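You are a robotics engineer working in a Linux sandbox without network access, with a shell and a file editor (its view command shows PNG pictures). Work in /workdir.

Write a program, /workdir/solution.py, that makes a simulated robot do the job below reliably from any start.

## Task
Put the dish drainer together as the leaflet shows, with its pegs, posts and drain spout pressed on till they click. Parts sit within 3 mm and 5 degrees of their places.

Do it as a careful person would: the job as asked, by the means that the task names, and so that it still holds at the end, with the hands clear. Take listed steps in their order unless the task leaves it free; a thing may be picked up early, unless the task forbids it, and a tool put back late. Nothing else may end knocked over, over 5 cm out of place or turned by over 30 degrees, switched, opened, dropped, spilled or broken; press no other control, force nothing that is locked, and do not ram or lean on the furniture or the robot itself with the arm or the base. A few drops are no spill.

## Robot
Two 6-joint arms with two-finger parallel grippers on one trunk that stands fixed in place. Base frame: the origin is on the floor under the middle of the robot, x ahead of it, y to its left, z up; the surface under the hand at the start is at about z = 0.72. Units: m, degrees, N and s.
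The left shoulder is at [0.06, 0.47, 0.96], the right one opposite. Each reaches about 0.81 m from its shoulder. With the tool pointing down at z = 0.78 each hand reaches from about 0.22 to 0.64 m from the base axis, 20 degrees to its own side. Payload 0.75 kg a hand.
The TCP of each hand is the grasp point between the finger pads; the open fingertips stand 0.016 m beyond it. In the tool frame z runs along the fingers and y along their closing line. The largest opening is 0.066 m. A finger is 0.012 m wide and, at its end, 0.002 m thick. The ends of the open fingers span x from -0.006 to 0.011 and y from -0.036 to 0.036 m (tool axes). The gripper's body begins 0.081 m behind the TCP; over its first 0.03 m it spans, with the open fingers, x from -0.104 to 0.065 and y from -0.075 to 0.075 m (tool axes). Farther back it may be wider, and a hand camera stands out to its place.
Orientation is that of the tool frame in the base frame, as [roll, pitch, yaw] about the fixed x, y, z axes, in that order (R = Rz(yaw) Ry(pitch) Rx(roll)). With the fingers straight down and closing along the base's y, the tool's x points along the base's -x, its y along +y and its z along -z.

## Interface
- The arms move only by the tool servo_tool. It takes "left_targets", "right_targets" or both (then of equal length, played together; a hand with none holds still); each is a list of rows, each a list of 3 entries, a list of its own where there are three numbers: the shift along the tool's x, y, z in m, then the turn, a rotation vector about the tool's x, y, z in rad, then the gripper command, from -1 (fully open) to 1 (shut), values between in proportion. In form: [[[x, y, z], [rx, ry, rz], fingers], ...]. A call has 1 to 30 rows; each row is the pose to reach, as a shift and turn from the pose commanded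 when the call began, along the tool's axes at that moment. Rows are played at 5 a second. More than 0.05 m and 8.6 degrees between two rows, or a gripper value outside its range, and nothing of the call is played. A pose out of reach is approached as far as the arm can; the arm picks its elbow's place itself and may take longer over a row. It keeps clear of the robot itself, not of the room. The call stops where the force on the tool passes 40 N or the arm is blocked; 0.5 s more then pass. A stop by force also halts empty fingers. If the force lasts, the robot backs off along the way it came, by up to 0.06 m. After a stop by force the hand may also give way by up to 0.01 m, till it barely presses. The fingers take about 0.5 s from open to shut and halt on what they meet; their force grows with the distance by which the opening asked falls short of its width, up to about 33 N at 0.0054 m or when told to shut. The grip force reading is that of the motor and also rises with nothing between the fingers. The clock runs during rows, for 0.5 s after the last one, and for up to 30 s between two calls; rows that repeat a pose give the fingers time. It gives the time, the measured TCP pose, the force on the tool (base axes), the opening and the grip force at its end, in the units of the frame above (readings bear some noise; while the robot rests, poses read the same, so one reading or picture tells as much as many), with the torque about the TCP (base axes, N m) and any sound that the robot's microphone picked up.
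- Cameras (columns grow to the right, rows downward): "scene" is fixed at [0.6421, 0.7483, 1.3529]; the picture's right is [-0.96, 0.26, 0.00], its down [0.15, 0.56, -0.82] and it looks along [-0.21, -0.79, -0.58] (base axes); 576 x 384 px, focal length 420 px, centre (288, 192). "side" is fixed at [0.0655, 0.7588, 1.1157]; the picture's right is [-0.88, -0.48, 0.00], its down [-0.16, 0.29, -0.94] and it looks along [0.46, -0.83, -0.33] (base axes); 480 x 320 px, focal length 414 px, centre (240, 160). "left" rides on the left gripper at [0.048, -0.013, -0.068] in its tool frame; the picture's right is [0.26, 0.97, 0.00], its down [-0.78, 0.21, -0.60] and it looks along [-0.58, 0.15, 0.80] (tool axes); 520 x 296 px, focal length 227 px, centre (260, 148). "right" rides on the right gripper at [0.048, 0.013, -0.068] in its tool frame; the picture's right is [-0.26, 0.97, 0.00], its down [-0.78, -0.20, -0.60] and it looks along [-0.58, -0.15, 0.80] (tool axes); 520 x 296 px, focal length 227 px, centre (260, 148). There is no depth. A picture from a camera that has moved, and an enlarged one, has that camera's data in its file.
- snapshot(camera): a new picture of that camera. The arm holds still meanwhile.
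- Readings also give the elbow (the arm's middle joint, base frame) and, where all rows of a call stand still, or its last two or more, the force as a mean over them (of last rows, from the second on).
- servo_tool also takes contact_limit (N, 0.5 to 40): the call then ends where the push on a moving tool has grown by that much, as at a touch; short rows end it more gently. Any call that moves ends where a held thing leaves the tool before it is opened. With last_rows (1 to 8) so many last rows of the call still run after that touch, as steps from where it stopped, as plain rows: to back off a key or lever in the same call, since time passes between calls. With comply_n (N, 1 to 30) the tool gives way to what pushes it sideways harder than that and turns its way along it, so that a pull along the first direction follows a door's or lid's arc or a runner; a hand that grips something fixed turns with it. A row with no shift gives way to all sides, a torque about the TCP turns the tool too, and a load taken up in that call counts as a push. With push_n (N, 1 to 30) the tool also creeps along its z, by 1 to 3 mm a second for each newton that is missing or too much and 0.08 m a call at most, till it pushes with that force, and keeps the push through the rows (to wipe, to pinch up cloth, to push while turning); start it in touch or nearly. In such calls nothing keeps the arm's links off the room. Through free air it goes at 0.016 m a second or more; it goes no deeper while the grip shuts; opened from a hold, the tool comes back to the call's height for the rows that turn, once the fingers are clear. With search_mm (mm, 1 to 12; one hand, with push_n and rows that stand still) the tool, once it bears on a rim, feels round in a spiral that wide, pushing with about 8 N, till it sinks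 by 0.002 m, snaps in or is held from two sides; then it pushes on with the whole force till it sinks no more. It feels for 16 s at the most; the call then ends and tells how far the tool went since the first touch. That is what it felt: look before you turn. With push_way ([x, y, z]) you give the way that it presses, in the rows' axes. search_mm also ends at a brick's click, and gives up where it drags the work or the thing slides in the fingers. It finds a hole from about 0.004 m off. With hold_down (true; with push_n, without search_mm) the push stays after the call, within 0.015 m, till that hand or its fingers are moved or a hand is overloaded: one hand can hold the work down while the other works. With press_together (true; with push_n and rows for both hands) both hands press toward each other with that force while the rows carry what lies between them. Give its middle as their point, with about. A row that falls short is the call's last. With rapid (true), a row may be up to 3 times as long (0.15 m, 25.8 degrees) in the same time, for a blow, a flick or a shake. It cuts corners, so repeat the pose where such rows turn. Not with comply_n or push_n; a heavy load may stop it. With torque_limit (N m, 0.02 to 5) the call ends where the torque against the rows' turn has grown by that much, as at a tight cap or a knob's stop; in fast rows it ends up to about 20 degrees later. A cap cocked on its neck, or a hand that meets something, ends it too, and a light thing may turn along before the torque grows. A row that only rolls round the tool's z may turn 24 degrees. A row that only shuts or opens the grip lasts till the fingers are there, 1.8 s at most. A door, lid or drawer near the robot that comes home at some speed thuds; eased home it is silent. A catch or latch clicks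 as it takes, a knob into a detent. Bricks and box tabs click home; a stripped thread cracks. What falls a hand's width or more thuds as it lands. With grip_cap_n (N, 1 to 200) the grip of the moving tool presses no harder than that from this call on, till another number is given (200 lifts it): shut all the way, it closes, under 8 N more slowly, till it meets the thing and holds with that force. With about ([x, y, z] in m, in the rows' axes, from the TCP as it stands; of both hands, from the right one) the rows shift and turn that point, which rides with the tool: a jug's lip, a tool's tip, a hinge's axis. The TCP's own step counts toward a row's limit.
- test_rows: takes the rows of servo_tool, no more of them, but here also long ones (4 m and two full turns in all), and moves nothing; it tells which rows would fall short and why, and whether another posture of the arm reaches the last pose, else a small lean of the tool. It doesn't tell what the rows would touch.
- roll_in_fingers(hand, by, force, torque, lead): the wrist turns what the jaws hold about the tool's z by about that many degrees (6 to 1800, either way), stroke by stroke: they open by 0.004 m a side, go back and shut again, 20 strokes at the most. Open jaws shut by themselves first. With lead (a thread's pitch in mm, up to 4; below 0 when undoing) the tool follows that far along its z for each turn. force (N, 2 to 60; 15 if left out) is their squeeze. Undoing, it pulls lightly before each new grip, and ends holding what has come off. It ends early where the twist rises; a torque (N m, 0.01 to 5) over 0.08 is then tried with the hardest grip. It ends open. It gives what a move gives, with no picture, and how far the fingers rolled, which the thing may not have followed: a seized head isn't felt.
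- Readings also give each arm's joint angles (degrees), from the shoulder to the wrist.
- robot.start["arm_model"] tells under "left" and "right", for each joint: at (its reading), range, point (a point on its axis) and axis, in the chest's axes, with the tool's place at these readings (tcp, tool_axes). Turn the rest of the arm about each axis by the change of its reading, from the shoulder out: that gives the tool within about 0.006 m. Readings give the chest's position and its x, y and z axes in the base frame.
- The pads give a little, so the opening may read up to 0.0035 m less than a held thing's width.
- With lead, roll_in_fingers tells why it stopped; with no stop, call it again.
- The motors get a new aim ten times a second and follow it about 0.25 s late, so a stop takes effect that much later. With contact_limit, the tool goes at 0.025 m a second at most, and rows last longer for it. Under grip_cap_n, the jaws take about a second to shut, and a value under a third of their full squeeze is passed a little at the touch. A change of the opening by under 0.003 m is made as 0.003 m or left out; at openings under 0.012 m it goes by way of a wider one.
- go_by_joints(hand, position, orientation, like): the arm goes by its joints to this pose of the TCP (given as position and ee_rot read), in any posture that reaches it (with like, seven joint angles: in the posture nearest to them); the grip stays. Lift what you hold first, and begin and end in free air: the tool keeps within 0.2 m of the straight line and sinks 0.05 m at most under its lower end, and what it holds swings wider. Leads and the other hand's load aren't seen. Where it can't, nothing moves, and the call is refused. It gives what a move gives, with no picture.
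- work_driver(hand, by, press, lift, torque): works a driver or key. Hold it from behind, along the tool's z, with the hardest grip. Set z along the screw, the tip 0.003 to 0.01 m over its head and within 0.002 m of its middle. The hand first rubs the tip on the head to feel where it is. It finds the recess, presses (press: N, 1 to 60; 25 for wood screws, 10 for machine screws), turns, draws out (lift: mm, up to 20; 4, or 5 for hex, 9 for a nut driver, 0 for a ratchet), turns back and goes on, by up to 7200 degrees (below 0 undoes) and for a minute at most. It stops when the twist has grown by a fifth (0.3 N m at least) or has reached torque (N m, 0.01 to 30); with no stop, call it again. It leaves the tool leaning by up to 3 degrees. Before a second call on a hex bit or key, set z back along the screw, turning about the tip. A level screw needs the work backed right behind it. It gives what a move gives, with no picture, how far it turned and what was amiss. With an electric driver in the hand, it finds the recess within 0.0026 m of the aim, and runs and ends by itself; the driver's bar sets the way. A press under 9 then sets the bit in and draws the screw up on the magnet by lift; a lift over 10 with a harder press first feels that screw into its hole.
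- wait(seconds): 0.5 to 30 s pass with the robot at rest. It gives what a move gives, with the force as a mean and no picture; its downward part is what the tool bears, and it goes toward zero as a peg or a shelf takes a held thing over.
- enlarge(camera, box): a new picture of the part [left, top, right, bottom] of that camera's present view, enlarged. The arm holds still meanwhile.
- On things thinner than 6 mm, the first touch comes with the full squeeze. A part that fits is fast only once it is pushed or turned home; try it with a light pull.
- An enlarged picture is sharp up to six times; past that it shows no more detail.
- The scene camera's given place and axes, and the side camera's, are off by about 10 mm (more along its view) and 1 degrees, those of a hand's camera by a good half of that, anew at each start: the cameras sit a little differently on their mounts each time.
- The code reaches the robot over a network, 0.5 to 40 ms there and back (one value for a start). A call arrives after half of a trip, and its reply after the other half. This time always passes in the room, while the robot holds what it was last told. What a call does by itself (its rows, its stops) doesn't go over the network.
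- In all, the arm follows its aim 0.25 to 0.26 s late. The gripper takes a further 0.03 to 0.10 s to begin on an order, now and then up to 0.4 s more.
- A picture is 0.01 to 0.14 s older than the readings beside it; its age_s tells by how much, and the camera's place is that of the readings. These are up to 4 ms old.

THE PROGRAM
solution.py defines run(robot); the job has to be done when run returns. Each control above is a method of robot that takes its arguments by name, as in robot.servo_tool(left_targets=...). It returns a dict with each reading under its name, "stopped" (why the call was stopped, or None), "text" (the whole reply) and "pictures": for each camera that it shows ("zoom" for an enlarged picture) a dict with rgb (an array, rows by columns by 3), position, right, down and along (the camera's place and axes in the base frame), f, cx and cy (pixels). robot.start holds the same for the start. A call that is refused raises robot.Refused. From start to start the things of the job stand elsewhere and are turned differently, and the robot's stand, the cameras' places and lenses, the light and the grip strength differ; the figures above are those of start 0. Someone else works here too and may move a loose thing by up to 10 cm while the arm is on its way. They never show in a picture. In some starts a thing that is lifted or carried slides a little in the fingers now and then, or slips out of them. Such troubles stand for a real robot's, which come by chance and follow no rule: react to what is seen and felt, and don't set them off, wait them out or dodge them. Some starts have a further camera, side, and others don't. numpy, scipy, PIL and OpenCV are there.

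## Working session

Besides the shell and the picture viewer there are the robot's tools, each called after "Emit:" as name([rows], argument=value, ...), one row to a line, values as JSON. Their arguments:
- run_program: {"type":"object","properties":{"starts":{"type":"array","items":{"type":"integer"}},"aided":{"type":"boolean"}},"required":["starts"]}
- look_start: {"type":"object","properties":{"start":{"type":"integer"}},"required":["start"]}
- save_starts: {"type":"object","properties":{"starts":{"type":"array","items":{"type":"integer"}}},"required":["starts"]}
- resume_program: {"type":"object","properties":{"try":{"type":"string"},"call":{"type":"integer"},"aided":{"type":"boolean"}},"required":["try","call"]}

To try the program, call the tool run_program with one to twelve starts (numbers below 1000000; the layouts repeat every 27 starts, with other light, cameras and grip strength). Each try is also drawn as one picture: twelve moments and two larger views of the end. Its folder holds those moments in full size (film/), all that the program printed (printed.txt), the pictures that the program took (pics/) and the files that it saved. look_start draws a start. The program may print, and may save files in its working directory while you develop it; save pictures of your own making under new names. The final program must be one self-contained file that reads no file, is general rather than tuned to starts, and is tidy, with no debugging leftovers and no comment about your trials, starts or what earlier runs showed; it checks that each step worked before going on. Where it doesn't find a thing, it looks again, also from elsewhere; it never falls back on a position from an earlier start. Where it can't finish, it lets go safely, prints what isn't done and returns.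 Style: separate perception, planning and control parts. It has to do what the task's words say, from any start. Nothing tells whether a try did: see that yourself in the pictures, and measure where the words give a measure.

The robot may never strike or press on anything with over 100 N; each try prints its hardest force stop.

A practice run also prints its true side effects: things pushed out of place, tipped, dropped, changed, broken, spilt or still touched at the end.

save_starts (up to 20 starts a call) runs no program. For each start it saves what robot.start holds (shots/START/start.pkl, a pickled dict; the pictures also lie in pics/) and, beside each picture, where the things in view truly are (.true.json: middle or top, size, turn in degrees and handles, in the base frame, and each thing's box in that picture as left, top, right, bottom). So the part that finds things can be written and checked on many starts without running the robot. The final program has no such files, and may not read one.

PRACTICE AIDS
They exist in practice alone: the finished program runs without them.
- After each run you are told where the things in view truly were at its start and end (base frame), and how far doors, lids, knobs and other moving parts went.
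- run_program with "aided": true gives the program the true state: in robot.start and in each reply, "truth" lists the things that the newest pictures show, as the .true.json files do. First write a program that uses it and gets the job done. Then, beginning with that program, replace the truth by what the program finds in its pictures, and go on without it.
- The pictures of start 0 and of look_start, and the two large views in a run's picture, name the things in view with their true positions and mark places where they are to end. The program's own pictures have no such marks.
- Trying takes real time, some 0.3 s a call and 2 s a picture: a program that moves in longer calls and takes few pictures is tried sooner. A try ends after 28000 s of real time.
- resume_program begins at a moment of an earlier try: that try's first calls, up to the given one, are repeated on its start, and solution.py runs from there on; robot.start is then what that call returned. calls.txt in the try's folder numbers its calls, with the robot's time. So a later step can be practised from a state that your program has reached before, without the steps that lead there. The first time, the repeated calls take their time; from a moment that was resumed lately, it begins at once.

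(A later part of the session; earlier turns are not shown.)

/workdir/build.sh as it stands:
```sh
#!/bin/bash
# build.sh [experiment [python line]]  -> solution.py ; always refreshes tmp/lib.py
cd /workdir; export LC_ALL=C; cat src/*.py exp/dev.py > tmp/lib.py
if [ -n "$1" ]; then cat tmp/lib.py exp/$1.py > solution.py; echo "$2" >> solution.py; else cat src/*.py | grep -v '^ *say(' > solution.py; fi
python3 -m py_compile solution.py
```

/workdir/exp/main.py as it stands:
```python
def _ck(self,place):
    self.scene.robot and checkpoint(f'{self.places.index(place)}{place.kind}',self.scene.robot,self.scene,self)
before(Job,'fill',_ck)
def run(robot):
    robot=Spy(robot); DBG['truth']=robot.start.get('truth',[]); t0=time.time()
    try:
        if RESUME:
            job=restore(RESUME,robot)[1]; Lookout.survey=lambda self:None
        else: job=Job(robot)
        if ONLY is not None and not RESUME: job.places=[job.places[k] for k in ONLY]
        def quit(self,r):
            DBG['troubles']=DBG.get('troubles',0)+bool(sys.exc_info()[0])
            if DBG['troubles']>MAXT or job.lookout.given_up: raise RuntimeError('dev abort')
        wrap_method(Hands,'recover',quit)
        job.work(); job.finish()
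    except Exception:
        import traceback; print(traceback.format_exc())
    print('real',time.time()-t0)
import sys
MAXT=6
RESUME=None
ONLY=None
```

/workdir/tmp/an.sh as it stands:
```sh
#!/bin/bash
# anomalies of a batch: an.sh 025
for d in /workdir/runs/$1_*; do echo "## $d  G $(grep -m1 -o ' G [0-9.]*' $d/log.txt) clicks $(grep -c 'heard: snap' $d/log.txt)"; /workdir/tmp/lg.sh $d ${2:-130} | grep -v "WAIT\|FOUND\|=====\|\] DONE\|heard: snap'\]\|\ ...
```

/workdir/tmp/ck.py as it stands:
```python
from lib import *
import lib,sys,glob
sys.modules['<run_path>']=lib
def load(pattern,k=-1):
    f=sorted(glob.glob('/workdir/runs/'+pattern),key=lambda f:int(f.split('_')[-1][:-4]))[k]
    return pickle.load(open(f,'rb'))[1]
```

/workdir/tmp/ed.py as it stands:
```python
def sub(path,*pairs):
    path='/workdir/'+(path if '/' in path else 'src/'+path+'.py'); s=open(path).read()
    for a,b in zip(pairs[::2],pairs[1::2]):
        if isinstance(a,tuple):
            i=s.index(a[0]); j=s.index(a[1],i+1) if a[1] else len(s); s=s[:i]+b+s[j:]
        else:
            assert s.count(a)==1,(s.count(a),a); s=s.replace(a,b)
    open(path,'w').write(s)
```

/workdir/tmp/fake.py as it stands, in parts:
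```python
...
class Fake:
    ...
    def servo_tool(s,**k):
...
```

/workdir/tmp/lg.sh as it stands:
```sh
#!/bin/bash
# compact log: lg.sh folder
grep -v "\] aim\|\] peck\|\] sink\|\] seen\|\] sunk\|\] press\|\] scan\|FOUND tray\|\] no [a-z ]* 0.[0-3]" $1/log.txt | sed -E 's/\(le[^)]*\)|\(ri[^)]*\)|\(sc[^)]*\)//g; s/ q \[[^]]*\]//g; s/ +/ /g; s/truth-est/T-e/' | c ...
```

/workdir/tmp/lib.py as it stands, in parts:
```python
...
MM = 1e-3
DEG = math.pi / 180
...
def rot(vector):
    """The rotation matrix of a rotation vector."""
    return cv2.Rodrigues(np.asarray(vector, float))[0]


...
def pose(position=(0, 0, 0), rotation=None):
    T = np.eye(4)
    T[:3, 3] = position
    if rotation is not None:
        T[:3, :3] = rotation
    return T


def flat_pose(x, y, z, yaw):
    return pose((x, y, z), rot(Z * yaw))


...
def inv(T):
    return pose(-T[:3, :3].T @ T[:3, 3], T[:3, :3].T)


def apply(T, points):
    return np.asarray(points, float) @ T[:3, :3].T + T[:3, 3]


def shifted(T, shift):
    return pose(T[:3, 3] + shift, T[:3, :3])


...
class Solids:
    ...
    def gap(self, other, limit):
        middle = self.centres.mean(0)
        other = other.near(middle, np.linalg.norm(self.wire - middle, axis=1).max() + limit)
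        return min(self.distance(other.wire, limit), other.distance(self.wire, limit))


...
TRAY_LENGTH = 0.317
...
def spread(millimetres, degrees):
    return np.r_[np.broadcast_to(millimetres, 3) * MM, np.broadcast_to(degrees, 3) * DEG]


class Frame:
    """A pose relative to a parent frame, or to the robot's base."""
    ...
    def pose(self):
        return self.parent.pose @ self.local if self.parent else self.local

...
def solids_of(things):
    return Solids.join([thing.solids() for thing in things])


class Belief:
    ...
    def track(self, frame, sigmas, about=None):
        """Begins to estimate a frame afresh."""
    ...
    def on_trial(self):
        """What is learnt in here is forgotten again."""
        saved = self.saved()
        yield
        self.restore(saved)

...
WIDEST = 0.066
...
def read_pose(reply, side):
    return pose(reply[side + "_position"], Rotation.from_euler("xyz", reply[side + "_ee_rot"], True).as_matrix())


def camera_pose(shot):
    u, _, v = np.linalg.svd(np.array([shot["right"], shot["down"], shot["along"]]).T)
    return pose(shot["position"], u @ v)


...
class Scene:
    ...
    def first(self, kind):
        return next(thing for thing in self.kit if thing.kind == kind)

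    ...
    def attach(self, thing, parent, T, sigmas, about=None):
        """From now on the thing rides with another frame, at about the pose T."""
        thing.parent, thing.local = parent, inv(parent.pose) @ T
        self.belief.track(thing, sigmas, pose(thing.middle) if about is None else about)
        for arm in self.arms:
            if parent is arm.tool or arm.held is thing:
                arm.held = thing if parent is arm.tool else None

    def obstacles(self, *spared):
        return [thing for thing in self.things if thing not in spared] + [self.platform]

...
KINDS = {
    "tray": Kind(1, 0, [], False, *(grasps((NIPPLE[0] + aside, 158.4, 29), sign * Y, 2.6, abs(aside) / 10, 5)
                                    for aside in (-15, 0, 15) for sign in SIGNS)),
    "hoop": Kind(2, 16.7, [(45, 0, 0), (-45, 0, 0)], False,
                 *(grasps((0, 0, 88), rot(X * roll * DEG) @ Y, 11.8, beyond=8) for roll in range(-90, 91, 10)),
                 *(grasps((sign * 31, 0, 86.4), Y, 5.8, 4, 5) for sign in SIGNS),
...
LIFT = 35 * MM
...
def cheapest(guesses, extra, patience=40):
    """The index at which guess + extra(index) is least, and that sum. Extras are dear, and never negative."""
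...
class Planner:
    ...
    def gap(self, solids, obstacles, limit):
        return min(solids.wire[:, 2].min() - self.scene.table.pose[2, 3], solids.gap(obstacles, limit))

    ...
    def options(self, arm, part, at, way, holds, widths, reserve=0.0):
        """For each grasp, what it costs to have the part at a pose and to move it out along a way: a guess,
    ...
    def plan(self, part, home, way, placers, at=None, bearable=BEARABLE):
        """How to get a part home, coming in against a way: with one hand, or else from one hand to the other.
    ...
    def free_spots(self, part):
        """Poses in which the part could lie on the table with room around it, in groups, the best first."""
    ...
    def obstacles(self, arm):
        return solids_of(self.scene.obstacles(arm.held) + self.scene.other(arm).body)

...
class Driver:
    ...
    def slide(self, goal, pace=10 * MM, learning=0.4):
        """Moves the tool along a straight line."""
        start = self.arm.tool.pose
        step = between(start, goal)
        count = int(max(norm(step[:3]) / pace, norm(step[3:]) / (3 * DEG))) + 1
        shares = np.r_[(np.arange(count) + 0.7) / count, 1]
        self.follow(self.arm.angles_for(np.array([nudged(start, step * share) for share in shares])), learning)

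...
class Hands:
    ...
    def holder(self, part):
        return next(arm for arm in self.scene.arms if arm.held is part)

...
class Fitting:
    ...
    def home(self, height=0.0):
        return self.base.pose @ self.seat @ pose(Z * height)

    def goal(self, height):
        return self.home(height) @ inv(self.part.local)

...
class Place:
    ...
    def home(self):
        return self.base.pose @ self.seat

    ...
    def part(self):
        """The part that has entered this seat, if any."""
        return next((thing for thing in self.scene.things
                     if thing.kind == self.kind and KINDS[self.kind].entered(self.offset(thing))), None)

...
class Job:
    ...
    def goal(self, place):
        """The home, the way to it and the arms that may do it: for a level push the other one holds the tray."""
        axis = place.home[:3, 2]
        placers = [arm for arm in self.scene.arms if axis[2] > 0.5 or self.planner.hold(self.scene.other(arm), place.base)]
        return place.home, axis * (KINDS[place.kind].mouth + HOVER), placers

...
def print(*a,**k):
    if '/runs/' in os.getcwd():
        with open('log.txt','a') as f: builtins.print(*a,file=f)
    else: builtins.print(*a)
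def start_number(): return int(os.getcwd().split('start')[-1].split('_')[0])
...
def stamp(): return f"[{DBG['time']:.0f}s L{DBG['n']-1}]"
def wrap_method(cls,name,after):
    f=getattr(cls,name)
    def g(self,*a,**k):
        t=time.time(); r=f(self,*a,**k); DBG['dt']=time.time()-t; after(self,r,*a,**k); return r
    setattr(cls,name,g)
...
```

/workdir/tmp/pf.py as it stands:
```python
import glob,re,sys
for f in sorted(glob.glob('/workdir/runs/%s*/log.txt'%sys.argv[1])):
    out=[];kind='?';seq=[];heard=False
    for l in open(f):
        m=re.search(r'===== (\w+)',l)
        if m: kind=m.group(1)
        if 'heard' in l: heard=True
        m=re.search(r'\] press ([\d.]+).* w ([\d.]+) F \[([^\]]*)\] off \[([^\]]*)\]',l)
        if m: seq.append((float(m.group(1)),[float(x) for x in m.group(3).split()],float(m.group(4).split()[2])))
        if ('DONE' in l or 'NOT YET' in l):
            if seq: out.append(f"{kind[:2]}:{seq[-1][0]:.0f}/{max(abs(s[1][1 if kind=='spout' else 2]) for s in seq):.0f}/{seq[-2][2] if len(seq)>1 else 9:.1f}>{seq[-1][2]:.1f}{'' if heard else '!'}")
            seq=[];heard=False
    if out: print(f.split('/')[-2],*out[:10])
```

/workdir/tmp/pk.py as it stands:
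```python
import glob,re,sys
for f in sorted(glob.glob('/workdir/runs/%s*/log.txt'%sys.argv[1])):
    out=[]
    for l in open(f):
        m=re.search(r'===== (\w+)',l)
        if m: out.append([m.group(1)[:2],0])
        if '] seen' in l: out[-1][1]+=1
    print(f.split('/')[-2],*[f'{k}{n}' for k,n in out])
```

Emit:
run_program(starts=[104,79,73,72,80,67], aided=true)

```text
start 104: the program ran to its end; ended at 1471 s after 1872 calls; force stops 0; side effects: none; picture: runs/027_start104/film.png
truly, at the start (base frame, m): plate hoop middle [0.59, 0.43, 0.775], turned -90.0 degrees; plate hoop middle [0.59, 0.398, 0.775], turned -90.0 degrees; plate hoop middle [0.59, 0.366, 0.775], turned -90.0 degrees; plate hoop middle [0.59, 0.334, 0.775], turned -90.0 degrees; cutlery cup middle [0.466, 0.546, 0.757], turned -169.0 degrees; orange divider middle [0.45, 0.43, 0.774], turned -90.0 degrees; side rail middle [0.382, -0.013, 0.726], turned -87.0 degrees; side rail middle [0.69, 0.153, 0.726], turned -83.0 degrees; yellow tumbler peg middle [0.584, -0.168, 0.778], turned -90.0 degrees; yellow tumbler peg middle [0.584, -0.22, 0.778], turned -90.0 degrees; yellow tumbler peg middle [0.584, -0.272, 0.778], turned -90.0 degrees; white corner post middle [0.636, -0.142, 0.772], turned -90.0 degrees; white corner post middle [0.636, -0.194, 0.772], turned -90.0 degrees; white corner post middle [0.636, -0.246, 0.772], turned -90.0 degrees; white corner post middle [0.636, -0.298, 0.772], turned -90.0 degrees; grey drain spout middle [0.424, -0.253, 0.73], turned -3.0 degrees
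truly, at the end (base frame, m): plate hoop middle [0.54, 0.214, 0.783], turned -90.0 degrees; plate hoop middle [0.54, 0.182, 0.783], turned -90.0 degrees; plate hoop middle [0.54, 0.15, 0.783], turned -90.0 degrees; plate hoop middle [0.54, 0.118, 0.783], turned -90.0 degrees; cutlery cup middle [0.574, -0.005, 0.773], turned -90.0 degrees; orange divider middle [0.574, -0.005, 0.786], turned 90.0 degrees; side rail middle [0.63, 0.105, 0.831], turned -90.0 degrees; side rail middle [0.451, 0.104, 0.831], turned -90.0 degrees; yellow tumbler peg middle [0.58, 0.07, 0.791], turned -49.0 degrees; yellow tumbler peg middle [0.5, 0.07, 0.791], turned -17.0 degrees; yellow tumbler peg middle [0.5, -0.004, 0.791], turned -149.0 degrees; white corner post middle [0.631, 0.249, 0.798], turned 15.0 degrees; white corner post middle [0.451, 0.25, 0.798], turned 108.0 degrees; white corner post middle [0.63, -0.041, 0.798], turned -136.0 degrees; white corner post middle [0.45, -0.04, 0.798], turned -34.0 degrees; grey drain spout middle [0.495, -0.085, 0.743], turned -180.0 degrees

start 79: the program ran to its end; ended at 1242 s after 1395 calls; force stops 0; side effects: none; picture: runs/027_start79/film.png
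truly, at the start (base frame, m): plate hoop middle [0.44, 0.28, 0.775], turned -90.0 degrees; plate hoop middle [0.44, 0.248, 0.775], turned -90.0 degrees; plate hoop middle [0.44, 0.216, 0.775], turned -90.0 degrees; plate hoop middle [0.44, 0.184, 0.775], turned -90.0 degrees; cutlery cup middle [0.318, 0.182, 0.757], turned 69.0 degrees; orange divider middle [0.3, 0.28, 0.774], turned -90.0 degrees; side rail middle [0.228, 0.079, 0.726], turned 88.0 degrees; side rail middle [0.535, 0.001, 0.726], turned -91.0 degrees; yellow tumbler peg middle [0.434, -0.318, 0.778], turned -90.0 degrees; yellow tumbler peg middle [0.434, -0.37, 0.778], turned -90.0 degrees; yellow tumbler peg middle [0.434, -0.422, 0.778], turned -90.0 degrees; white corner post middle [0.486, -0.292, 0.772], turned -90.0 degrees; white corner post middle [0.486, -0.344, 0.772], turned -90.0 degrees; white corner post middle [0.486, -0.396, 0.772], turned -90.0 degrees; white corner post middle [0.486, -0.448, 0.772], turned -90.0 degrees; grey drain spout middle [0.365, -0.384, 0.73], turned -138.0 degrees
truly, at the end (base frame, m): plate hoop middle [0.391, 0.064, 0.783], turned -90.0 degrees; plate hoop middle [0.391, 0.032, 0.783], turned -90.0 degrees; plate hoop middle [0.391, 0.0, 0.783], turned -90.0 degrees; plate hoop middle [0.391, -0.031, 0.783], turned 90.0 degrees; cutlery cup middle [0.425, -0.156, 0.773], turned 90.0 degrees; orange divider middle [0.425, -0.157, 0.786], turned -90.0 degrees; side rail middle [0.3, -0.046, 0.831], turned 90.0 degrees; side rail middle [0.48, -0.046, 0.831], turned -90.0 degrees; yellow tumbler peg middle [0.431, -0.08, 0.791], turned 90.0 degrees; yellow tumbler peg middle [0.351, -0.08, 0.791], turned -165.0 degrees; yellow tumbler peg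 middle [0.351, -0.154, 0.791], turned 180.0 degrees; white corner post middle [0.481, 0.099, 0.798], turned -105.0 degrees; white corner post middle [0.301, 0.099, 0.798], turned -105.0 degrees; white corner post middle [0.481, -0.191, 0.798], turned -61.0 degrees; white corner post middle [0.301, -0.191, 0.798], turned -103.0 degrees; grey drain spout middle [0.346, -0.235, 0.743], turned -180.0 degrees

start 73: the program ran to its end; ended at 1392 s after 1711 calls; force stops 0; side effects: none; picture: runs/027_start73/film.png
truly, at the start (base frame, m): plate hoop middle [0.49, 0.23, 0.775], turned -90.0 degrees; plate hoop middle [0.49, 0.198, 0.775], turned -90.0 degrees; plate hoop middle [0.49, 0.166, 0.775], turned -90.0 degrees; plate hoop middle [0.49, 0.134, 0.775], turned -90.0 degrees; cutlery cup middle [0.372, 0.124, 0.757], turned -88.0 degrees; orange divider middle [0.35, 0.23, 0.774], turned -90.0 degrees; side rail middle [0.275, -0.167, 0.726], turned -92.0 degrees; side rail middle [0.583, -0.119, 0.726], turned -92.0 degrees; yellow tumbler peg middle [0.484, -0.368, 0.778], turned -90.0 degrees; yellow tumbler peg middle [0.484, -0.42, 0.778], turned -90.0 degrees; yellow tumbler peg middle [0.484, -0.472, 0.778], turned -90.0 degrees; white corner post middle [0.536, -0.342, 0.772], turned -90.0 degrees; white corner post middle [0.536, -0.394, 0.772], turned -90.0 degrees; white corner post middle [0.536, -0.446, 0.772], turned -90.0 degrees; white corner post middle [0.536, -0.498, 0.772], turned -90.0 degrees; grey drain spout middle [0.414, -0.443, 0.73], turned 3.0 degrees
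truly, at the end (base frame, m): plate hoop middle [0.441, -0.085, 0.783], turned -90.0 degrees; plate hoop middle [0.441, -0.053, 0.783], turned -90.0 degrees; plate hoop middle [0.441, -0.022, 0.783], turned -90.0 degrees; plate hoop middle [0.44, 0.011, 0.783], turned 90.0 degrees; cutlery cup middle [0.476, -0.208, 0.773], turned -90.0 degrees; orange divider middle [0.476, -0.207, 0.786], turned -90.0 degrees; side rail middle [0.531, -0.099, 0.831], turned 90.0 degrees; side rail middle [0.352, -0.099, 0.831], turned -90.0 degrees; yellow tumbler peg middle [0.481, -0.132, 0.791], turned -120.0 degrees; yellow tumbler peg middle [0.401, -0.133, 0.791], turned -75.0 degrees; yellow tumbler peg middle [0.402, -0.207, 0.791], turned -60.0 degrees; white corner post middle [0.53, 0.047, 0.798], turned -105.0 degrees; white corner post middle [0.35, 0.046, 0.798], turned -136.0 degrees; white corner post middle [0.532, -0.243, 0.798], turned -45.0 degrees; white corner post middle [0.352, -0.244, 0.798], turned 16.0 degrees; grey drain spout middle [0.397, -0.288, 0.743], turned -180.0 degrees

start 72: the program ran to its end; ended at 1590 s after 2272 calls; force stops 0; side effects: none; picture: runs/027_start72/film.png
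truly, at the start (base frame, m): plate hoop middle [0.54, 0.38, 0.775], turned -90.0 degrees; plate hoop middle [0.54, 0.348, 0.775], turned -90.0 degrees; plate hoop middle [0.54, 0.316, 0.775], turned -90.0 degrees; plate hoop middle [0.54, 0.284, 0.775], turned -90.0 degrees; cutlery cup middle [0.333, 0.289, 0.757], turned -173.0 degrees; orange divider middle [0.4, 0.38, 0.774], turned -90.0 degrees; side rail middle [0.318, 0.077, 0.726], turned -83.0 degrees; side rail middle [0.642, 0.081, 0.726], turned -89.0 degrees; yellow tumbler peg middle [0.534, -0.218, 0.778], turned -90.0 degrees; yellow tumbler peg middle [0.534, -0.27, 0.778], turned -90.0 degrees; yellow tumbler peg middle [0.534, -0.322, 0.778], turned -90.0 degrees; white corner post middle [0.586, -0.192, 0.772], turned -90.0 degrees; white corner post middle [0.586, -0.244, 0.772], turned -90.0 degrees; white corner post middle [0.586, -0.296, 0.772], turned -90.0 degrees; white corner post middle [0.586, -0.348, 0.772], turned -90.0 degrees; grey drain spout middle [0.679, -0.299, 0.73], turned -49.0 degrees
truly, at the end (base frame, m): plate hoop middle [0.491, 0.162, 0.783], turned -90.0 degrees; plate hoop middle [0.491, 0.131, 0.783], turned -90.0 degrees; plate hoop middle [0.491, 0.098, 0.783], turned 90.0 degrees; plate hoop middle [0.491, 0.066, 0.783], turned -90.0 degrees; cutlery cup middle [0.524, -0.057, 0.773], turned -90.0 degrees; orange divider middle [0.524, -0.057, 0.786], turned -90.0 degrees; side rail middle [0.58, 0.053, 0.831], turned -90.0 degrees; side rail middle [0.401, 0.053, 0.831], turned -90.0 degrees; yellow tumbler peg middle [0.531, 0.019, 0.791], turned -122.0 degrees; yellow tumbler peg middle [0.451, 0.019, 0.791], turned 45.0 degrees; yellow tumbler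 peg middle [0.451, -0.055, 0.791], turned 180.0 degrees; white corner post middle [0.581, 0.198, 0.798], turned -88.0 degrees; white corner post middle [0.401, 0.198, 0.798], turned -31.0 degrees; white corner post middle [0.581, -0.092, 0.798], turned -149.0 degrees; white corner post middle [0.401, -0.092, 0.798], turned 90.0 degrees; grey drain spout middle [0.446, -0.137, 0.743], turned 0.0 degrees

start 80: the program ran to its end; ended at 1591 s after 1922 calls; force stops 0; side effects: none; picture: runs/027_start80/film.png
truly, at the start (base frame, m): plate hoop middle [0.54, 0.23, 0.775], turned -90.0 degrees; plate hoop middle [0.54, 0.198, 0.775], turned -90.0 degrees; plate hoop middle [0.54, 0.166, 0.775], turned -90.0 degrees; plate hoop middle [0.54, 0.134, 0.775], turned -90.0 degrees; cutlery cup middle [0.409, 0.122, 0.757], turned 94.0 degrees; orange divider middle [0.4, 0.23, 0.774], turned -90.0 degrees; side rail middle [0.342, -0.235, 0.726], turned 95.0 degrees; side rail middle [0.644, -0.139, 0.726], turned -88.0 degrees; yellow tumbler peg middle [0.534, -0.368, 0.778], turned -90.0 degrees; yellow tumbler peg middle [0.534, -0.42, 0.778], turned -90.0 degrees; yellow tumbler peg middle [0.534, -0.472, 0.778], turned -90.0 degrees; white corner post middle [0.586, -0.342, 0.772], turned -90.0 degrees; white corner post middle [0.586, -0.394, 0.772], turned -90.0 degrees; white corner post middle [0.586, -0.446, 0.772], turned -90.0 degrees; white corner post middle [0.586, -0.498, 0.772], turned -90.0 degrees; grey drain spout middle [0.522, -0.298, 0.73], turned 10.0 degrees
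truly, at the end (base frame, m): plate hoop middle [0.489, -0.058, 0.783], turned -91.0 degrees; plate hoop middle [0.49, -0.026, 0.783], turned -91.0 degrees; plate hoop middle [0.49, 0.006, 0.783], turned -91.0 degrees; plate hoop middle [0.491, 0.038, 0.783], turned -91.0 degrees; cutlery cup middle [0.521, -0.183, 0.773], turned 89.0 degrees; orange divider middle [0.522, -0.183, 0.786], turned -91.0 degrees; side rail middle [0.579, -0.074, 0.831], turned 89.0 degrees; side rail middle [0.399, -0.07, 0.831], turned -91.0 degrees; yellow tumbler peg middle [0.528, -0.107, 0.791], turned -106.0 degrees; yellow tumbler peg middle [0.448, -0.105, 0.791], turned 179.0 degrees; yellow tumbler peg middle [0.447, -0.179, 0.792], turned 163.0 degrees; white corner post middle [0.582, 0.071, 0.798], turned -61.0 degrees; white corner post middle [0.402, 0.075, 0.798], turned -152.0 degrees; white corner post middle [0.576, -0.219, 0.798], turned -136.0 degrees; white corner post middle [0.396, -0.215, 0.798], turned -160.0 degrees; grey drain spout middle [0.44, -0.26, 0.743], turned 179.0 degrees

start 67: the program ran to its end; ended at 1661 s after 2520 calls; force stops 0; side effects: none; picture: runs/027_start67/film.png
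truly, at the start (base frame, m): plate hoop middle [0.49, 0.33, 0.775], turned -90.0 degrees; plate hoop middle [0.49, 0.298, 0.775], turned -90.0 degrees; plate hoop middle [0.49, 0.266, 0.775], turned -90.0 degrees; plate hoop middle [0.49, 0.234, 0.775], turned -90.0 degrees; cutlery cup middle [0.357, 0.421, 0.757], turned 164.0 degrees; orange divider middle [0.35, 0.33, 0.774], turned -90.0 degrees; side rail middle [0.295, 0.039, 0.726], turned -85.0 degrees; side rail middle [0.586, -0.071, 0.726], turned -90.0 degrees; yellow tumbler peg middle [0.484, -0.268, 0.778], turned -90.0 degrees; yellow tumbler peg middle [0.484, -0.32, 0.778], turned -90.0 degrees; yellow tumbler peg middle [0.484, -0.372, 0.778], turned -90.0 degrees; white corner post middle [0.536, -0.242, 0.772], turned -90.0 degrees; white corner post middle [0.536, -0.294, 0.772], turned -90.0 degrees; white corner post middle [0.536, -0.346, 0.772], turned -90.0 degrees; white corner post middle [0.536, -0.398, 0.772], turned -90.0 degrees; grey drain spout middle [0.659, -0.213, 0.73], turned 55.0 degrees
truly, at the end (base frame, m): plate hoop middle [0.44, 0.111, 0.783], turned 90.0 degrees; plate hoop middle [0.44, 0.08, 0.783], turned -91.0 degrees; plate hoop middle [0.439, 0.048, 0.783], turned 89.0 degrees; plate hoop middle [0.439, 0.016, 0.783], turned 89.0 degrees; cutlery cup middle [0.473, -0.107, 0.773], turned -90.0 degrees; orange divider middle [0.473, -0.107, 0.786], turned -91.0 degrees; side rail middle [0.35, 0.004, 0.831], turned -90.0 degrees; side rail middle [0.528, 0.001, 0.831], turned -90.0 degrees; yellow tumbler peg middle [0.479, -0.032, 0.791], turned -149.0 degrees; yellow tumbler peg middle [0.399, -0.031, 0.791], turned 90.0 degrees; yellow tumbler peg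 middle [0.398, -0.105, 0.791], turned 89.0 degrees; white corner post middle [0.53, 0.147, 0.798], turned -76.0 degrees; white corner post middle [0.35, 0.148, 0.798], turned -92.0 degrees; white corner post middle [0.528, -0.143, 0.798], turned -105.0 degrees; white corner post middle [0.348, -0.142, 0.798], turned -75.0 degrees; grey drain spout middle [0.392, -0.186, 0.743], turned -1.0 degrees
```

```bash
cd /workdir; cp -r src tmp/src_027; tmp/an.sh 027 150 22; grep -h "DONE peg\|YET peg" runs/027_start80/log.txt | cut -c1-150
```

```text
## /workdir/runs/027_start104  G  G 25.3 clicks 8
[305s L37] NOT YET hoop [ 0.1 -0.4 -0.06] [-3.63 -0.08 0.09] T-e [ 1.77 -2.02 1.08] tilt 4 yaw -90.0
[305s L39] follow hoop [0.13, 0.71] True
[355s L54] follow hoop [0.25, 0.68] True
The drainer is put together.
real 2094.348211288452
## /workdir/runs/027_start67  G  G 30.4 clicks 7
[1055s L139] NOT YET spout [-12.89 40.76 101.95] [61.68 -3.1 -1.61] T-e [-2.09 4.66 0.91] tilt 93 yaw 55.0
[1273s L182] NOT YET hoop [-0.09 -0.59 -0.01] [-4.81 0.1 -0.02] T-e [-1.54 4.76 2.1 ] tilt 5 yaw 90.0
[1298s L188] NOT YET hoop [-0.61 -0.18 -0.04] [-3.96 0.23 -0.03] T-e [-1.87 5.51 2.16] tilt 4 yaw 89.0
The drainer is put together.
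real 2454.8180541992188
## /workdir/runs/027_start72  G  G 32.0 clicks 8
[350s L27] NOT YET hoop [ 0.01 0.93 -0.03] [ 5.01 -0.02 -0.06] T-e [ 2.4 -5.18 2.32] tilt 5 yaw 90.0
[1128s L178] follow spout [0.42, 0.44] True
[1317s L216] follow spout [0.4, 0.37] True
The drainer is put together.
real 2240.623330593109
## /workdir/runs/027_start73  G  G 27.4 clicks 8
[210s L15] follow hoop [0.38, 0.64] True
[210s L15] NOT YET hoop [ 0.1 -0.77 -0.03] [-4.66 -0.2 -0.07] T-e [ 1.37 -7.39 -1.28] tilt 5 yaw -90.0
[254s L21] NOT YET hoop [ 0.04 3.73 -0. ] [ 5.43 0.06 -0.12] T-e [ 1.28 -9.03 -1.71] tilt 3 yaw -90.0
The drainer is put together.
real 2041.467208623886
## /workdir/runs/027_start79  G  G 25.7 clicks 8
[8s L0] no tray 0.47(si.62 c0.26) 0.24 0.49(si.63 c0.28) 6s
[795s L144] follow tray [0.43, 0.63] True
[823s L153] follow hoop [0.16, 0.66] True
The drainer is put together.
real 1667.6937425136566
## /workdir/runs/027_start80  G  G 27.8 clicks 8
[321s L26] follow hoop [0.28, 0.7] True
[321s L26] NOT YET hoop [0.01 0.85 0.04] [ 4.93 0.04 -0.03] T-e [0.87 0.79 1.57] tilt 5 yaw -90.0
Trying again: there is no way to handle the spout
Trying again: there is no way to handle the spout
Trying again: there is no way to handle the spout
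Trying again: there is no way to handle the spout
Trying again: there is no way to handle the spout
Trying again: there is no way to handle the spout
Trying again: there is no way to handle the spout
[1026s L157] follow tray [0.3, 0.68] True
[1036s L159] NOT YET spout [-11.79 -57.07 59.85] [102.03 -2.57 -3.2 ] T-e [4.11 6.14 2.79] tilt 93 yaw 10.0
[1082s L165] NOT YET spout [-12.95 33.71 236.73] [123.22 -1.33 -1.99] T-e [6.53 3.16 1.96] tilt 93 yaw -51.0
[1137s L176] follow tray [0.28, 0.69] True
The drainer is put together.
real 2330.755592107773
[570s L76] DONE peg [-0.05  0.09  0.57] [ 0.29 -0.75 -0.15] truth-est [-0.42  0.77  1.43] tilt 1 yaw -105.0
[632s L93] DONE peg [-0.23 -0.13  0.66] [-0.13  0.39  0.18] truth-est [-0.33  1.47  1.11] tilt 0 yaw -180.0
[694s L108] DONE peg [-0.16 -0.04  1.21] [ 0.22  0.87 -0.11] truth-est [0.21 2.38 1.55] tilt 1 yaw 165.0
```

```bash
cd /workdir; python3 tmp/pf.py 027 | cut -c1-220; python3 tmp/pk.py 027 | cut -c1-200; grep -c WAIT runs/027*/log.txt | cut -d: -f2 | xargs; grep "===== spout" runs/027_start80/log.txt | cut -c1-250; cd tmp; cat > r3.py <<'EOF'
from ck import *
job=load('027_start80/ck_9*',0); sc=job.scene; P=job.planner; place=job.places[9]; part=sc.first('spout'); goal=job.goal(place)
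print([a.side for a in goal[2]],place.home[:3,3],part.middle,sc.first('peg board').middle)
K=KINDS['spout']
for arm in goal[2]:
    g,best=P.options(arm,part,goal[0],goal[1],K.grasps,K.widths)
    print(arm.side,'put',np.isfinite(g).sum(),[(k//36,k%36*10,round(g[k]+best(k)[1],1)) for k in range(len(g)) if np.isfinite(g[k]) and best(k)[1]<math.inf])
for arm in sc.arms:
    g,best=P.options(arm,part,part.pose,Z*LIFT,K.grasps,K.widths)
    print(arm.side,'take',np.isfinite(g).sum(),[(k//36,k%36*10,round(g[k]+best(k)[1],1)) for k in range(len(g)) if np.isfinite(g[k]) and best(k)[1]<math.inf])
for poses in P.free_spots(part): print(len(poses),poses and poses[0][:2,3],np.array([P.plan(part,T,Z*LIFT,sc.arms).cost for T in poses]))
EOF
python3 r3.py | sed 's/np.float64//g' | cut -c1-400
```

```text
027_start104 pe:19/17/4.7>1.5 pe:16/15/4.6>0.1 pe:16/14/2.4>0.2 sp:22/25/1.2>-0.1 po:19/18/0.9>0.0 po:26/24/0.9>-0.0 po:16/15/0.8>-0.0 po:22/21/0.9>-0.0
027_start67 pe:26/22/4.2>0.5 pe:22/18/4.8>1.0! pe:19/17/4.0>0.3 sp:19/17/1.4>0.1 po:22/20/1.0>0.1 po:19/18/0.9>-0.1 po:16/12/1.1>0.1 po:26/20/0.8>-0.0
027_start72 pe:19/17/4.1>0.5 pe:16/14/4.9>0.4 pe:22/19/4.3>0.6 sp:19/18/1.2>-0.1 po:33/20/1.1>0.3 po:22/22/1.2>0.2 po:26/22/0.7>-0.1 po:22/21/0.8>-0.1
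027_start73 pe:19/16/4.4>0.2 pe:26/20/5.3>0.9 pe:19/15/4.6>0.9 sp:22/22/1.4>0.5 po:19/19/1.1>0.2 po:19/20/0.8>0.1 po:16/15/1.3>0.2 po:22/21/1.2>0.2
027_start79 pe:26/23/4.4>1.1 pe:22/20/4.8>1.7 pe:22/15/4.2>0.6 sp:19/18/1.2>0.3 po:16/14/0.8>-0.3 po:16/14/0.7>-0.2 po:26/22/0.9>-0.0 po:26/21/1.3>0.5
027_start80 pe:16/12/4.6>1.0 pe:19/16/5.4>0.7 pe:16/13/5.0>1.6 sp:22/17/1.4>0.3 po:22/21/0.7>-0.0 po:22/19/1.0>0.4 po:12/12/0.9>-0.0 po:19/18/0.9>-0.1
027_start104 ho1 ho1 ho2 ho1 pe1 pe5 pe2 cu3 di1 sp3 po1 po1 po3 po2 ra1 ra1
027_start67 ho1 ho1 ho1 ho1 pe2 pe2 pe1 cu1 di3 sp0 sp1 po1 po1 po1 po1 ra1 ra1
027_start72 ho1 ho1 ho1 ho2 pe1 pe1 pe1 cu1 di1 sp1 po2 po1 po2 po1 ra2 ra1
027_start73 ho1 ho1 ho3 ho1 pe1 pe1 pe1 cu1 di3 sp1 po1 po1 po1 po1 ra2 ra2
027_start79 ho1 ho2 ho1 ho1 pe1 pe1 pe2 cu1 di3 sp3 po1 po1 po1 po2 ra1 ra1
027_start80 ho1 ho3 ho1 ho1 pe2 pe2 pe1 cu1 di1 sp0 sp1 po1 po2 po1 po1 ra1 ra1
12 242 208 29 17 60
[1036s L160] ===== spout 4 r tilt 4 roll -4 q [20, 48, 78, 0, 57, 97] at [4, 0, 25] -> r tilt 3 roll -3 q [2, 31, 115, -3, 37, 62]
[1082s L167] ===== spout 0 r tilt 12 roll 0 q [5, 35, 106, -8, 49, -24] at [2, 0, 30] -> r tilt 10 roll -0 q [23, 34, 106, 15, 37, 100]
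['right'] [ 0.45 -0.27  0.74] [ 0.52 -0.3   0.73] [ 0.56 -0.42  0.73]
right put 123 [(0, 80, (1.9)), (0, 90, (1.2)), (0, 100, (0.0)), (0, 110, (0.2)), (0, 120, (0.4)), (0, 130, (0.6)), (0, 140, (1.9)), (0, 210, (3.5)), (0, 220, (1.1)), (0, 230, (0.6)), (0, 240, (0.4)), (0, 250, (0.2)), (0, 260, (0.0)), (0, 270, (1.0)), (0, 280, (0.6)), (1, 80, (1.9)), (1, 90, (1.3)), (1, 100, (0.0)), (1, 110, (0.2)), (1, 120, (0.4)), (1, 130, (0.6)), (1, 140, (1.6)), (1, 210, (3.1))
left take 0 []
right take 88 []
12 [ 0.45 -0.46] [inf inf inf inf inf inf inf inf inf inf inf inf]
12 [ 0.42 -0.46] [inf inf inf inf inf inf inf inf inf inf inf inf]
12 [ 0.47 -0.36] [inf inf inf inf inf inf inf inf inf inf inf inf]
12 [ 0.44 -0.36] [inf inf inf inf inf inf inf inf inf inf inf inf]
12 [0.37 0.12] [inf inf inf inf inf inf inf inf inf inf inf inf]
12 [0.34 0.12] [inf inf inf inf inf inf inf inf inf inf inf inf]
0 [] []
0 [] []
12 [ 0.73 -0.42] [inf inf inf inf inf inf inf inf inf inf inf inf]
12 [ 0.7  -0.42] [inf inf inf inf inf inf inf inf inf inf inf inf]
0 [] []
0 [] []
```

```bash
cd /workdir/tmp; cat > e.py <<'EOF'
from ed import sub
sub('k_plan',('    def tray_shift','    def hold('),'''    def hindrance(self, part, at, way, arms):
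        """What it costs at the least to hold the part at a pose."""
        kind = KINDS[part.kind]
        choices = (self.options(arm, part, at, way, kind.grasps, kind.widths) for arm in arms)
        return min((cheapest(guesses + kind.costs, lambda k: best(k)[1])[1] for guesses, best in choices), default=math.inf)

    def tray_shift(self, part, home, way, placers):
        """A hold on the tray's end, and a short way to slide that end which makes room at the part and its home."""
        scene, tray = self.scene, self.scene.first("tray")
        hold = next(filter(None, (self.hold(arm, tray) for arm in scene.arms if not arm.held)), None)
        family, choices = scene.family(tray), [(math.inf, None)]
        for bearing in range(0, 360, 45) if hold else ():
            step = rot(Z * bearing * DEG) @ X * 28 * MM
            move = tray.pose @ flat_pose(step[0] / 2, step[1], 0, -step[0] / TRAY_LENGTH) @ inv(tray.pose)
            with scene.belief.on_trial():
                scene.attach(tray, scene.table, move @ tray.pose, SLACK)
                if solids_of(family).gap(solids_of(scene.obstacles(*family)), 10 * MM) > 5 * MM:
                    roundabout = 20 + self.hindrance(part, part.pose, Z * LIFT, scene.arms)
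                    roundabout += self.hindrance(part, move @ home, way, placers)
                    cost = min(self.plan(part, move @ home, way, placers).cost, roundabout)
                    choices.append((cost, (hold, tray.pose[:3, :3] @ step)))
        return min(choices, key=lambda choice: choice[0])[1]

''')
sub('g_scene','''        self.mount = inv(read_pose(start, side)) @ camera_pose(start["pictures"][side])
        self.camera = belief.track(Frame(self.mount, self.tool), spread(5, 0.6))
''','''        tool, camera = read_pose(start, side), camera_pose(start["pictures"][side])
        self.camera = belief.track(Frame(inv(tool) @ camera, self.tool), spread(5, 0.6))
        self.reading_bias = camera[:3, 3] - apply(tool, LENSES[side])
''','(read_pose(reply, self.side) @ self.mount)[:3, 3]','apply(read_pose(reply, self.side), LENSES[self.side]) + self.reading_bias',
'< 2.7 * MM','< 1.3 * MM','SLACK = spread(0.4, 0.1)\n','''LENSES = {"left": np.array([47.5, -12.6, -67.8]) * MM, "right": np.array([47.5, 12.6, -67.8]) * MM}
SLACK = spread(0.4, 0.1)
''')
EOF
python3 e.py; cd ..; ./build.sh main "MAXT=10"; cd tmp; cat > r3.py <<'EOF'
from ck import *
job=load('027_start80/ck_9*',0); sc=job.scene; P=job.planner; place=job.places[9]; part=sc.first('spout'); goal=job.goal(place)
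t=time.time(); print(P.tray_shift(part,*goal)[1]/MM,time.time()-t)
EOF
python3 r3.py; grep "WAIT" ../runs/027_start104/log.txt | head -12 | xargs
```

```text
[ 0.04 28.   -0.03] 7.344181537628174
[79s L1] WAIT [137s L3] WAIT [153s L4] WAIT [157s L4] WAIT [469s L76] WAIT [481s L78] WAIT [511s L84] WAIT [512s L84] WAIT [513s L84] WAIT [1018s L189] WAIT [1028s L191] WAIT [1030s L191] WAIT
```

```bash
cd /workdir; cp exp/main.py exp/drop.py; sed -i 's/ or job.lookout.given_up//' exp/drop.py; cat >> exp/drop.py <<'EOF'
DROPPED=set()
def _drop(self,r,part):
    kinds=DROPS[start_number()%2]
    if part.kind in kinds and part.kind not in DROPPED:
        DROPPED.add(part.kind); arm=self.holder(part); print(stamp(),'INJECT drop',part.kind)
        self.scene.robot.servo_tool(**{arm.side+'_targets':[[[0,0,0],[0,0,0],max(1-2*(arm.width+0.008)/WIDEST,-1)]]*5})
        d=self.drivers[arm]; d.opening=arm.width+0.008; d.slide(shifted(arm.tool.pose,Z*0.03)); d.opening=0.0
wrap_method(Hands,'lift',_drop)
DROPS=[('hoop','cup','spout','post'),('peg','divider','rail')]
EOF
./build.sh drop "MAXT=25"
```

```text
(no output)
```

Emit:
run_program(starts=[84,85,92,93], aided=true)

```text
start 84: the program ran to its end; ended at 837 s after 963 calls; force stops 0; side effects: none; picture: runs/028_start84/film.png
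truly, at the start (base frame, m): plate hoop middle [0.49, 0.33, 0.775], turned -90.0 degrees; plate hoop middle [0.49, 0.298, 0.775], turned -90.0 degrees; plate hoop middle [0.49, 0.266, 0.775], turned -90.0 degrees; plate hoop middle [0.49, 0.234, 0.775], turned -90.0 degrees; cutlery cup middle [0.59, 0.285, 0.757], turned -110.0 degrees; orange divider middle [0.35, 0.33, 0.774], turned -90.0 degrees; side rail middle [0.295, -0.047, 0.726], turned -94.0 degrees; side rail middle [0.597, -0.02, 0.726], turned -92.0 degrees; yellow tumbler peg middle [0.484, -0.268, 0.778], turned -90.0 degrees; yellow tumbler peg middle [0.484, -0.32, 0.778], turned -90.0 degrees; yellow tumbler peg middle [0.484, -0.372, 0.778], turned -90.0 degrees; white corner post middle [0.536, -0.242, 0.772], turned -90.0 degrees; white corner post middle [0.536, -0.294, 0.772], turned -90.0 degrees; white corner post middle [0.536, -0.346, 0.772], turned -90.0 degrees; white corner post middle [0.536, -0.398, 0.772], turned -90.0 degrees; grey drain spout middle [0.356, -0.36, 0.73], turned -108.0 degrees
truly, at the end (base frame, m): plate hoop middle [0.44, 0.016, 0.783], turned -90.0 degrees; plate hoop middle [0.44, 0.046, 0.783], turned -90.0 degrees; plate hoop middle [0.44, 0.078, 0.783], turned 90.0 degrees; plate hoop middle [0.49, 0.236, 0.775], turned -97.0 degrees; cutlery cup middle [0.59, 0.285, 0.757], turned -110.0 degrees; orange divider middle [0.35, 0.33, 0.774], turned -90.0 degrees; side rail middle [0.295, -0.047, 0.726], turned -94.0 degrees; side rail middle [0.597, -0.02, 0.726], turned -92.0 degrees; yellow tumbler peg middle [0.484, -0.268, 0.778], turned -90.0 degrees; yellow tumbler peg middle [0.484, -0.32, 0.778], turned -90.0 degrees; yellow tumbler peg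 middle [0.484, -0.372, 0.778], turned -90.0 degrees; white corner post middle [0.536, -0.242, 0.772], turned -90.0 degrees; white corner post middle [0.536, -0.294, 0.772], turned -90.0 degrees; white corner post middle [0.536, -0.346, 0.772], turned -90.0 degrees; white corner post middle [0.536, -0.398, 0.772], turned -90.0 degrees; grey drain spout middle [0.356, -0.36, 0.73], turned -108.0 degrees

start 85: the program ran to its end; ended at 1421 s after 1321 calls; force stops 0; side effects: none; picture: runs/028_start85/film.png
truly, at the start (base frame, m): plate hoop middle [0.49, 0.28, 0.775], turned -90.0 degrees; plate hoop middle [0.49, 0.248, 0.775], turned -90.0 degrees; plate hoop middle [0.49, 0.216, 0.775], turned -90.0 degrees; plate hoop middle [0.49, 0.184, 0.775], turned -90.0 degrees; cutlery cup middle [0.564, 0.377, 0.757], turned -40.0 degrees; orange divider middle [0.35, 0.28, 0.774], turned -90.0 degrees; side rail middle [0.277, -0.028, 0.726], turned -87.0 degrees; side rail middle [0.598, -0.122, 0.726], turned -83.0 degrees; yellow tumbler peg middle [0.484, -0.318, 0.778], turned -90.0 degrees; yellow tumbler peg middle [0.484, -0.37, 0.778], turned -90.0 degrees; yellow tumbler peg middle [0.484, -0.422, 0.778], turned -90.0 degrees; white corner post middle [0.536, -0.292, 0.772], turned -90.0 degrees; white corner post middle [0.536, -0.344, 0.772], turned -90.0 degrees; white corner post middle [0.536, -0.396, 0.772], turned -90.0 degrees; white corner post middle [0.536, -0.448, 0.772], turned -90.0 degrees; grey drain spout middle [0.376, -0.294, 0.73], turned -55.0 degrees
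truly, at the end (base frame, m): plate hoop middle [0.439, -0.035, 0.783], turned -90.0 degrees; plate hoop middle [0.439, 0.059, 0.783], turned 90.0 degrees; plate hoop middle [0.439, 0.027, 0.783], turned 90.0 degrees; plate hoop middle [0.439, -0.003, 0.783], turned 90.0 degrees; cutlery cup middle [0.473, -0.161, 0.773], turned -90.0 degrees; orange divider middle [0.35, 0.359, 0.744], turned 92.0 degrees; side rail middle [0.277, -0.028, 0.726], turned -87.0 degrees; side rail middle [0.598, -0.122, 0.726], turned -83.0 degrees; yellow tumbler peg middle [0.479, -0.085, 0.791], turned -94.0 degrees; yellow tumbler peg middle [0.398, -0.085, 0.791], turned -30.0 degrees; yellow tumbler peg middle [0.398, -0.159, 0.791], turned 0.0 degrees; white corner post middle [0.536, -0.292, 0.772], turned -90.0 degrees; white corner post middle [0.536, -0.344, 0.772], turned -90.0 degrees; white corner post middle [0.536, -0.396, 0.772], turned -90.0 degrees; white corner post middle [0.536, -0.448, 0.772], turned -90.0 degrees; grey drain spout middle [0.376, -0.294, 0.73], turned -55.0 degrees

start 92: the program ran to its end; ended at 984 s after 1123 calls; force stops 0; side effects: none; picture: runs/028_start92/film.png
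truly, at the start (base frame, m): plate hoop middle [0.44, 0.43, 0.775], turned -90.0 degrees; plate hoop middle [0.44, 0.398, 0.775], turned -90.0 degrees; plate hoop middle [0.44, 0.366, 0.775], turned -90.0 degrees; plate hoop middle [0.44, 0.334, 0.775], turned -90.0 degrees; cutlery cup middle [0.232, 0.369, 0.757], turned 17.0 degrees; orange divider middle [0.3, 0.43, 0.774], turned -90.0 degrees; side rail middle [0.247, 0.029, 0.726], turned -89.0 degrees; side rail middle [0.534, -0.204, 0.726], turned 92.0 degrees; yellow tumbler peg middle [0.434, -0.168, 0.778], turned -90.0 degrees; yellow tumbler peg middle [0.434, -0.22, 0.778], turned -90.0 degrees; yellow tumbler peg middle [0.434, -0.272, 0.778], turned -90.0 degrees; white corner post middle [0.486, -0.142, 0.772], turned -90.0 degrees; white corner post middle [0.486, -0.194, 0.772], turned -90.0 degrees; white corner post middle [0.486, -0.246, 0.772], turned -90.0 degrees; white corner post middle [0.486, -0.298, 0.772], turned -90.0 degrees; grey drain spout middle [0.271, -0.173, 0.73], turned -53.0 degrees
truly, at the end (base frame, m): plate hoop middle [0.39, 0.178, 0.783], turned -90.0 degrees; plate hoop middle [0.39, 0.146, 0.783], turned 90.0 degrees; plate hoop middle [0.39, 0.114, 0.783], turned -90.0 degrees; plate hoop middle [0.44, 0.331, 0.775], turned -90.0 degrees; cutlery cup middle [0.232, 0.369, 0.757], turned 17.0 degrees; orange divider middle [0.3, 0.43, 0.774], turned -90.0 degrees; side rail middle [0.247, 0.029, 0.726], turned -89.0 degrees; side rail middle [0.534, -0.204, 0.726], turned 92.0 degrees; yellow tumbler peg middle [0.434, -0.168, 0.778], turned -90.0 degrees; yellow tumbler peg middle [0.434, -0.22, 0.778], turned -90.0 degrees; yellow tumbler peg middle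 [0.434, -0.272, 0.778], turned -90.0 degrees; white corner post middle [0.486, -0.142, 0.772], turned -90.0 degrees; white corner post middle [0.486, -0.194, 0.772], turned -90.0 degrees; white corner post middle [0.486, -0.246, 0.772], turned -90.0 degrees; white corner post middle [0.486, -0.298, 0.772], turned -90.0 degrees; grey drain spout middle [0.271, -0.173, 0.73], turned -53.0 degrees

start 93: the program ran to its end; ended at 914 s after 941 calls; force stops 0; side effects: none; picture: runs/028_start93/film.png
truly, at the start (base frame, m): plate hoop middle [0.49, 0.38, 0.775], turned -90.0 degrees; plate hoop middle [0.49, 0.348, 0.775], turned -90.0 degrees; plate hoop middle [0.49, 0.316, 0.775], turned -90.0 degrees; plate hoop middle [0.49, 0.284, 0.775], turned -90.0 degrees; cutlery cup middle [0.352, 0.475, 0.757], turned -86.0 degrees; orange divider middle [0.35, 0.38, 0.774], turned -90.0 degrees; side rail middle [0.294, 0.05, 0.726], turned -84.0 degrees; side rail middle [0.591, 0.042, 0.726], turned -97.0 degrees; yellow tumbler peg middle [0.484, -0.218, 0.778], turned -90.0 degrees; yellow tumbler peg middle [0.484, -0.27, 0.778], turned -90.0 degrees; yellow tumbler peg middle [0.484, -0.322, 0.778], turned -90.0 degrees; white corner post middle [0.536, -0.192, 0.772], turned -90.0 degrees; white corner post middle [0.536, -0.244, 0.772], turned -90.0 degrees; white corner post middle [0.536, -0.296, 0.772], turned -90.0 degrees; white corner post middle [0.536, -0.348, 0.772], turned -90.0 degrees; grey drain spout middle [0.347, -0.185, 0.73], turned -101.0 degrees
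truly, at the end (base frame, m): plate hoop middle [0.44, 0.16, 0.783], turned -90.0 degrees; plate hoop middle [0.44, 0.128, 0.783], turned 90.0 degrees; plate hoop middle [0.44, 0.098, 0.783], turned 90.0 degrees; plate hoop middle [0.44, 0.063, 0.783], turned -90.0 degrees; cutlery cup middle [0.352, 0.475, 0.757], turned -86.0 degrees; orange divider middle [0.35, 0.38, 0.774], turned -90.0 degrees; side rail middle [0.294, 0.05, 0.726], turned -84.0 degrees; side rail middle [0.591, 0.042, 0.726], turned -97.0 degrees; yellow tumbler peg middle [0.418, -0.292, 0.728], turned 173.0 degrees; yellow tumbler peg middle [0.48, 0.016, 0.791], turned 46.0 degrees; yellow tumbler peg middle [0.4, 0.016, 0.791], turned -151.0 degrees; white corner post middle [0.536, -0.192, 0.772], turned -90.0 degrees; white corner post middle [0.536, -0.244, 0.772], turned -90.0 degrees; white corner post middle [0.536, -0.296, 0.772], turned -90.0 degrees; white corner post middle [0.536, -0.348, 0.772], turned -90.0 degrees; grey drain spout middle [0.347, -0.185, 0.73], turned -101.0 degrees
```

```bash
cd /workdir; for s in 84 92 85 93; do echo "## $s WAITS $(grep -c WAIT runs/028_start$s/log.txt)"; tmp/lg.sh runs/028_start$s 130 | grep -v "WAIT\|DONE\|=====\|snap" | sed -n '/INJECT/,$p' | uniq -c | head -16; done
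```

```text
## 84 WAITS 11
      1 [148s L8] INJECT drop hoop
      1 Trying again: the hoop slipped out
      1 [169s L10] follow hoop [0.33, 0.67] True
      1 [694s L44] follow hoop [0.67, 0.7] True
     10 Trying again: the hoop isn't to be found
      1 Not done: hoop, peg, peg, peg, cup, divider, spout, post, post, post, post, rail, rail
      1 real 1052.2561461925507
## 92 WAITS 11
      1 [170s L9] INJECT drop hoop
      1 Trying again: the hoop slipped out
      1 [516s L26] no hoop 0.45 0.42 0.39 9s
      1  TEXT ['the right forearm leant on something, up to 24 N', 'stops so far: 1', 'stopped in row 10 : the arm was blocked (forearm on
      1  TEXT ['stops so far: 1']
      1  TEXT ['the right forearm leant on something, up to 28 N', 'stops so far: 2', 'stopped in row 8 : the arm was blocked; the command
      1  TEXT ['stops so far: 2']
      1 [763s L40] follow hoop [0.43, 0.42] True
      1 [766s L40] follow hoop [0.27, 0.24] False
      1 [766s L40] FOUND hoop 0.68 [389 128 806] yaw 1 up 0.93 5s
      1 [774s L41] follow hoop [0.43, 0.65] True
      1 Trying again: the hoop has slid in the fingers
      1 [783s L44] follow hoop [0.55, 0.69] True
      1 [812s L52] follow hoop [0.78, 0.81] True
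      1 [860s L62] follow hoop [0.21, 0.64] True
      1 [883s L65] follow hoop [0.74, 0.77] True
## 85 WAITS 35
      1 [530s L72] INJECT drop peg
      1 Trying again: the peg slipped out
      1 [583s L75] FOUND peg 0.58 [ 491 -317 769] yaw 104 up 1.00 8s
      1 [595s L77] follow peg [0.4, 0.63] True
      1 [604s L78] follow peg [0.57, 0.76] True
      1 [903s L143] INJECT drop divider
      1 Trying again: the divider slipped out
      9 Trying again: the divider isn't to be found
      1 Not done: divider, spout, post, post, post, post, rail, rail
      1 real 1781.4901947975159
## 93 WAITS 8
      1 [496s L79] INJECT drop peg
      1 Trying again: the peg slipped out
      1 [639s L87] FOUND peg 0.84 [ 428 -289 730] yaw -95 up -0.03 6s
     10 Trying again: there is no way to handle the peg
      1 Not done: peg, cup, divider, spout, post, post, post, post, rail, rail
      1 real 1201.0127413272858
```

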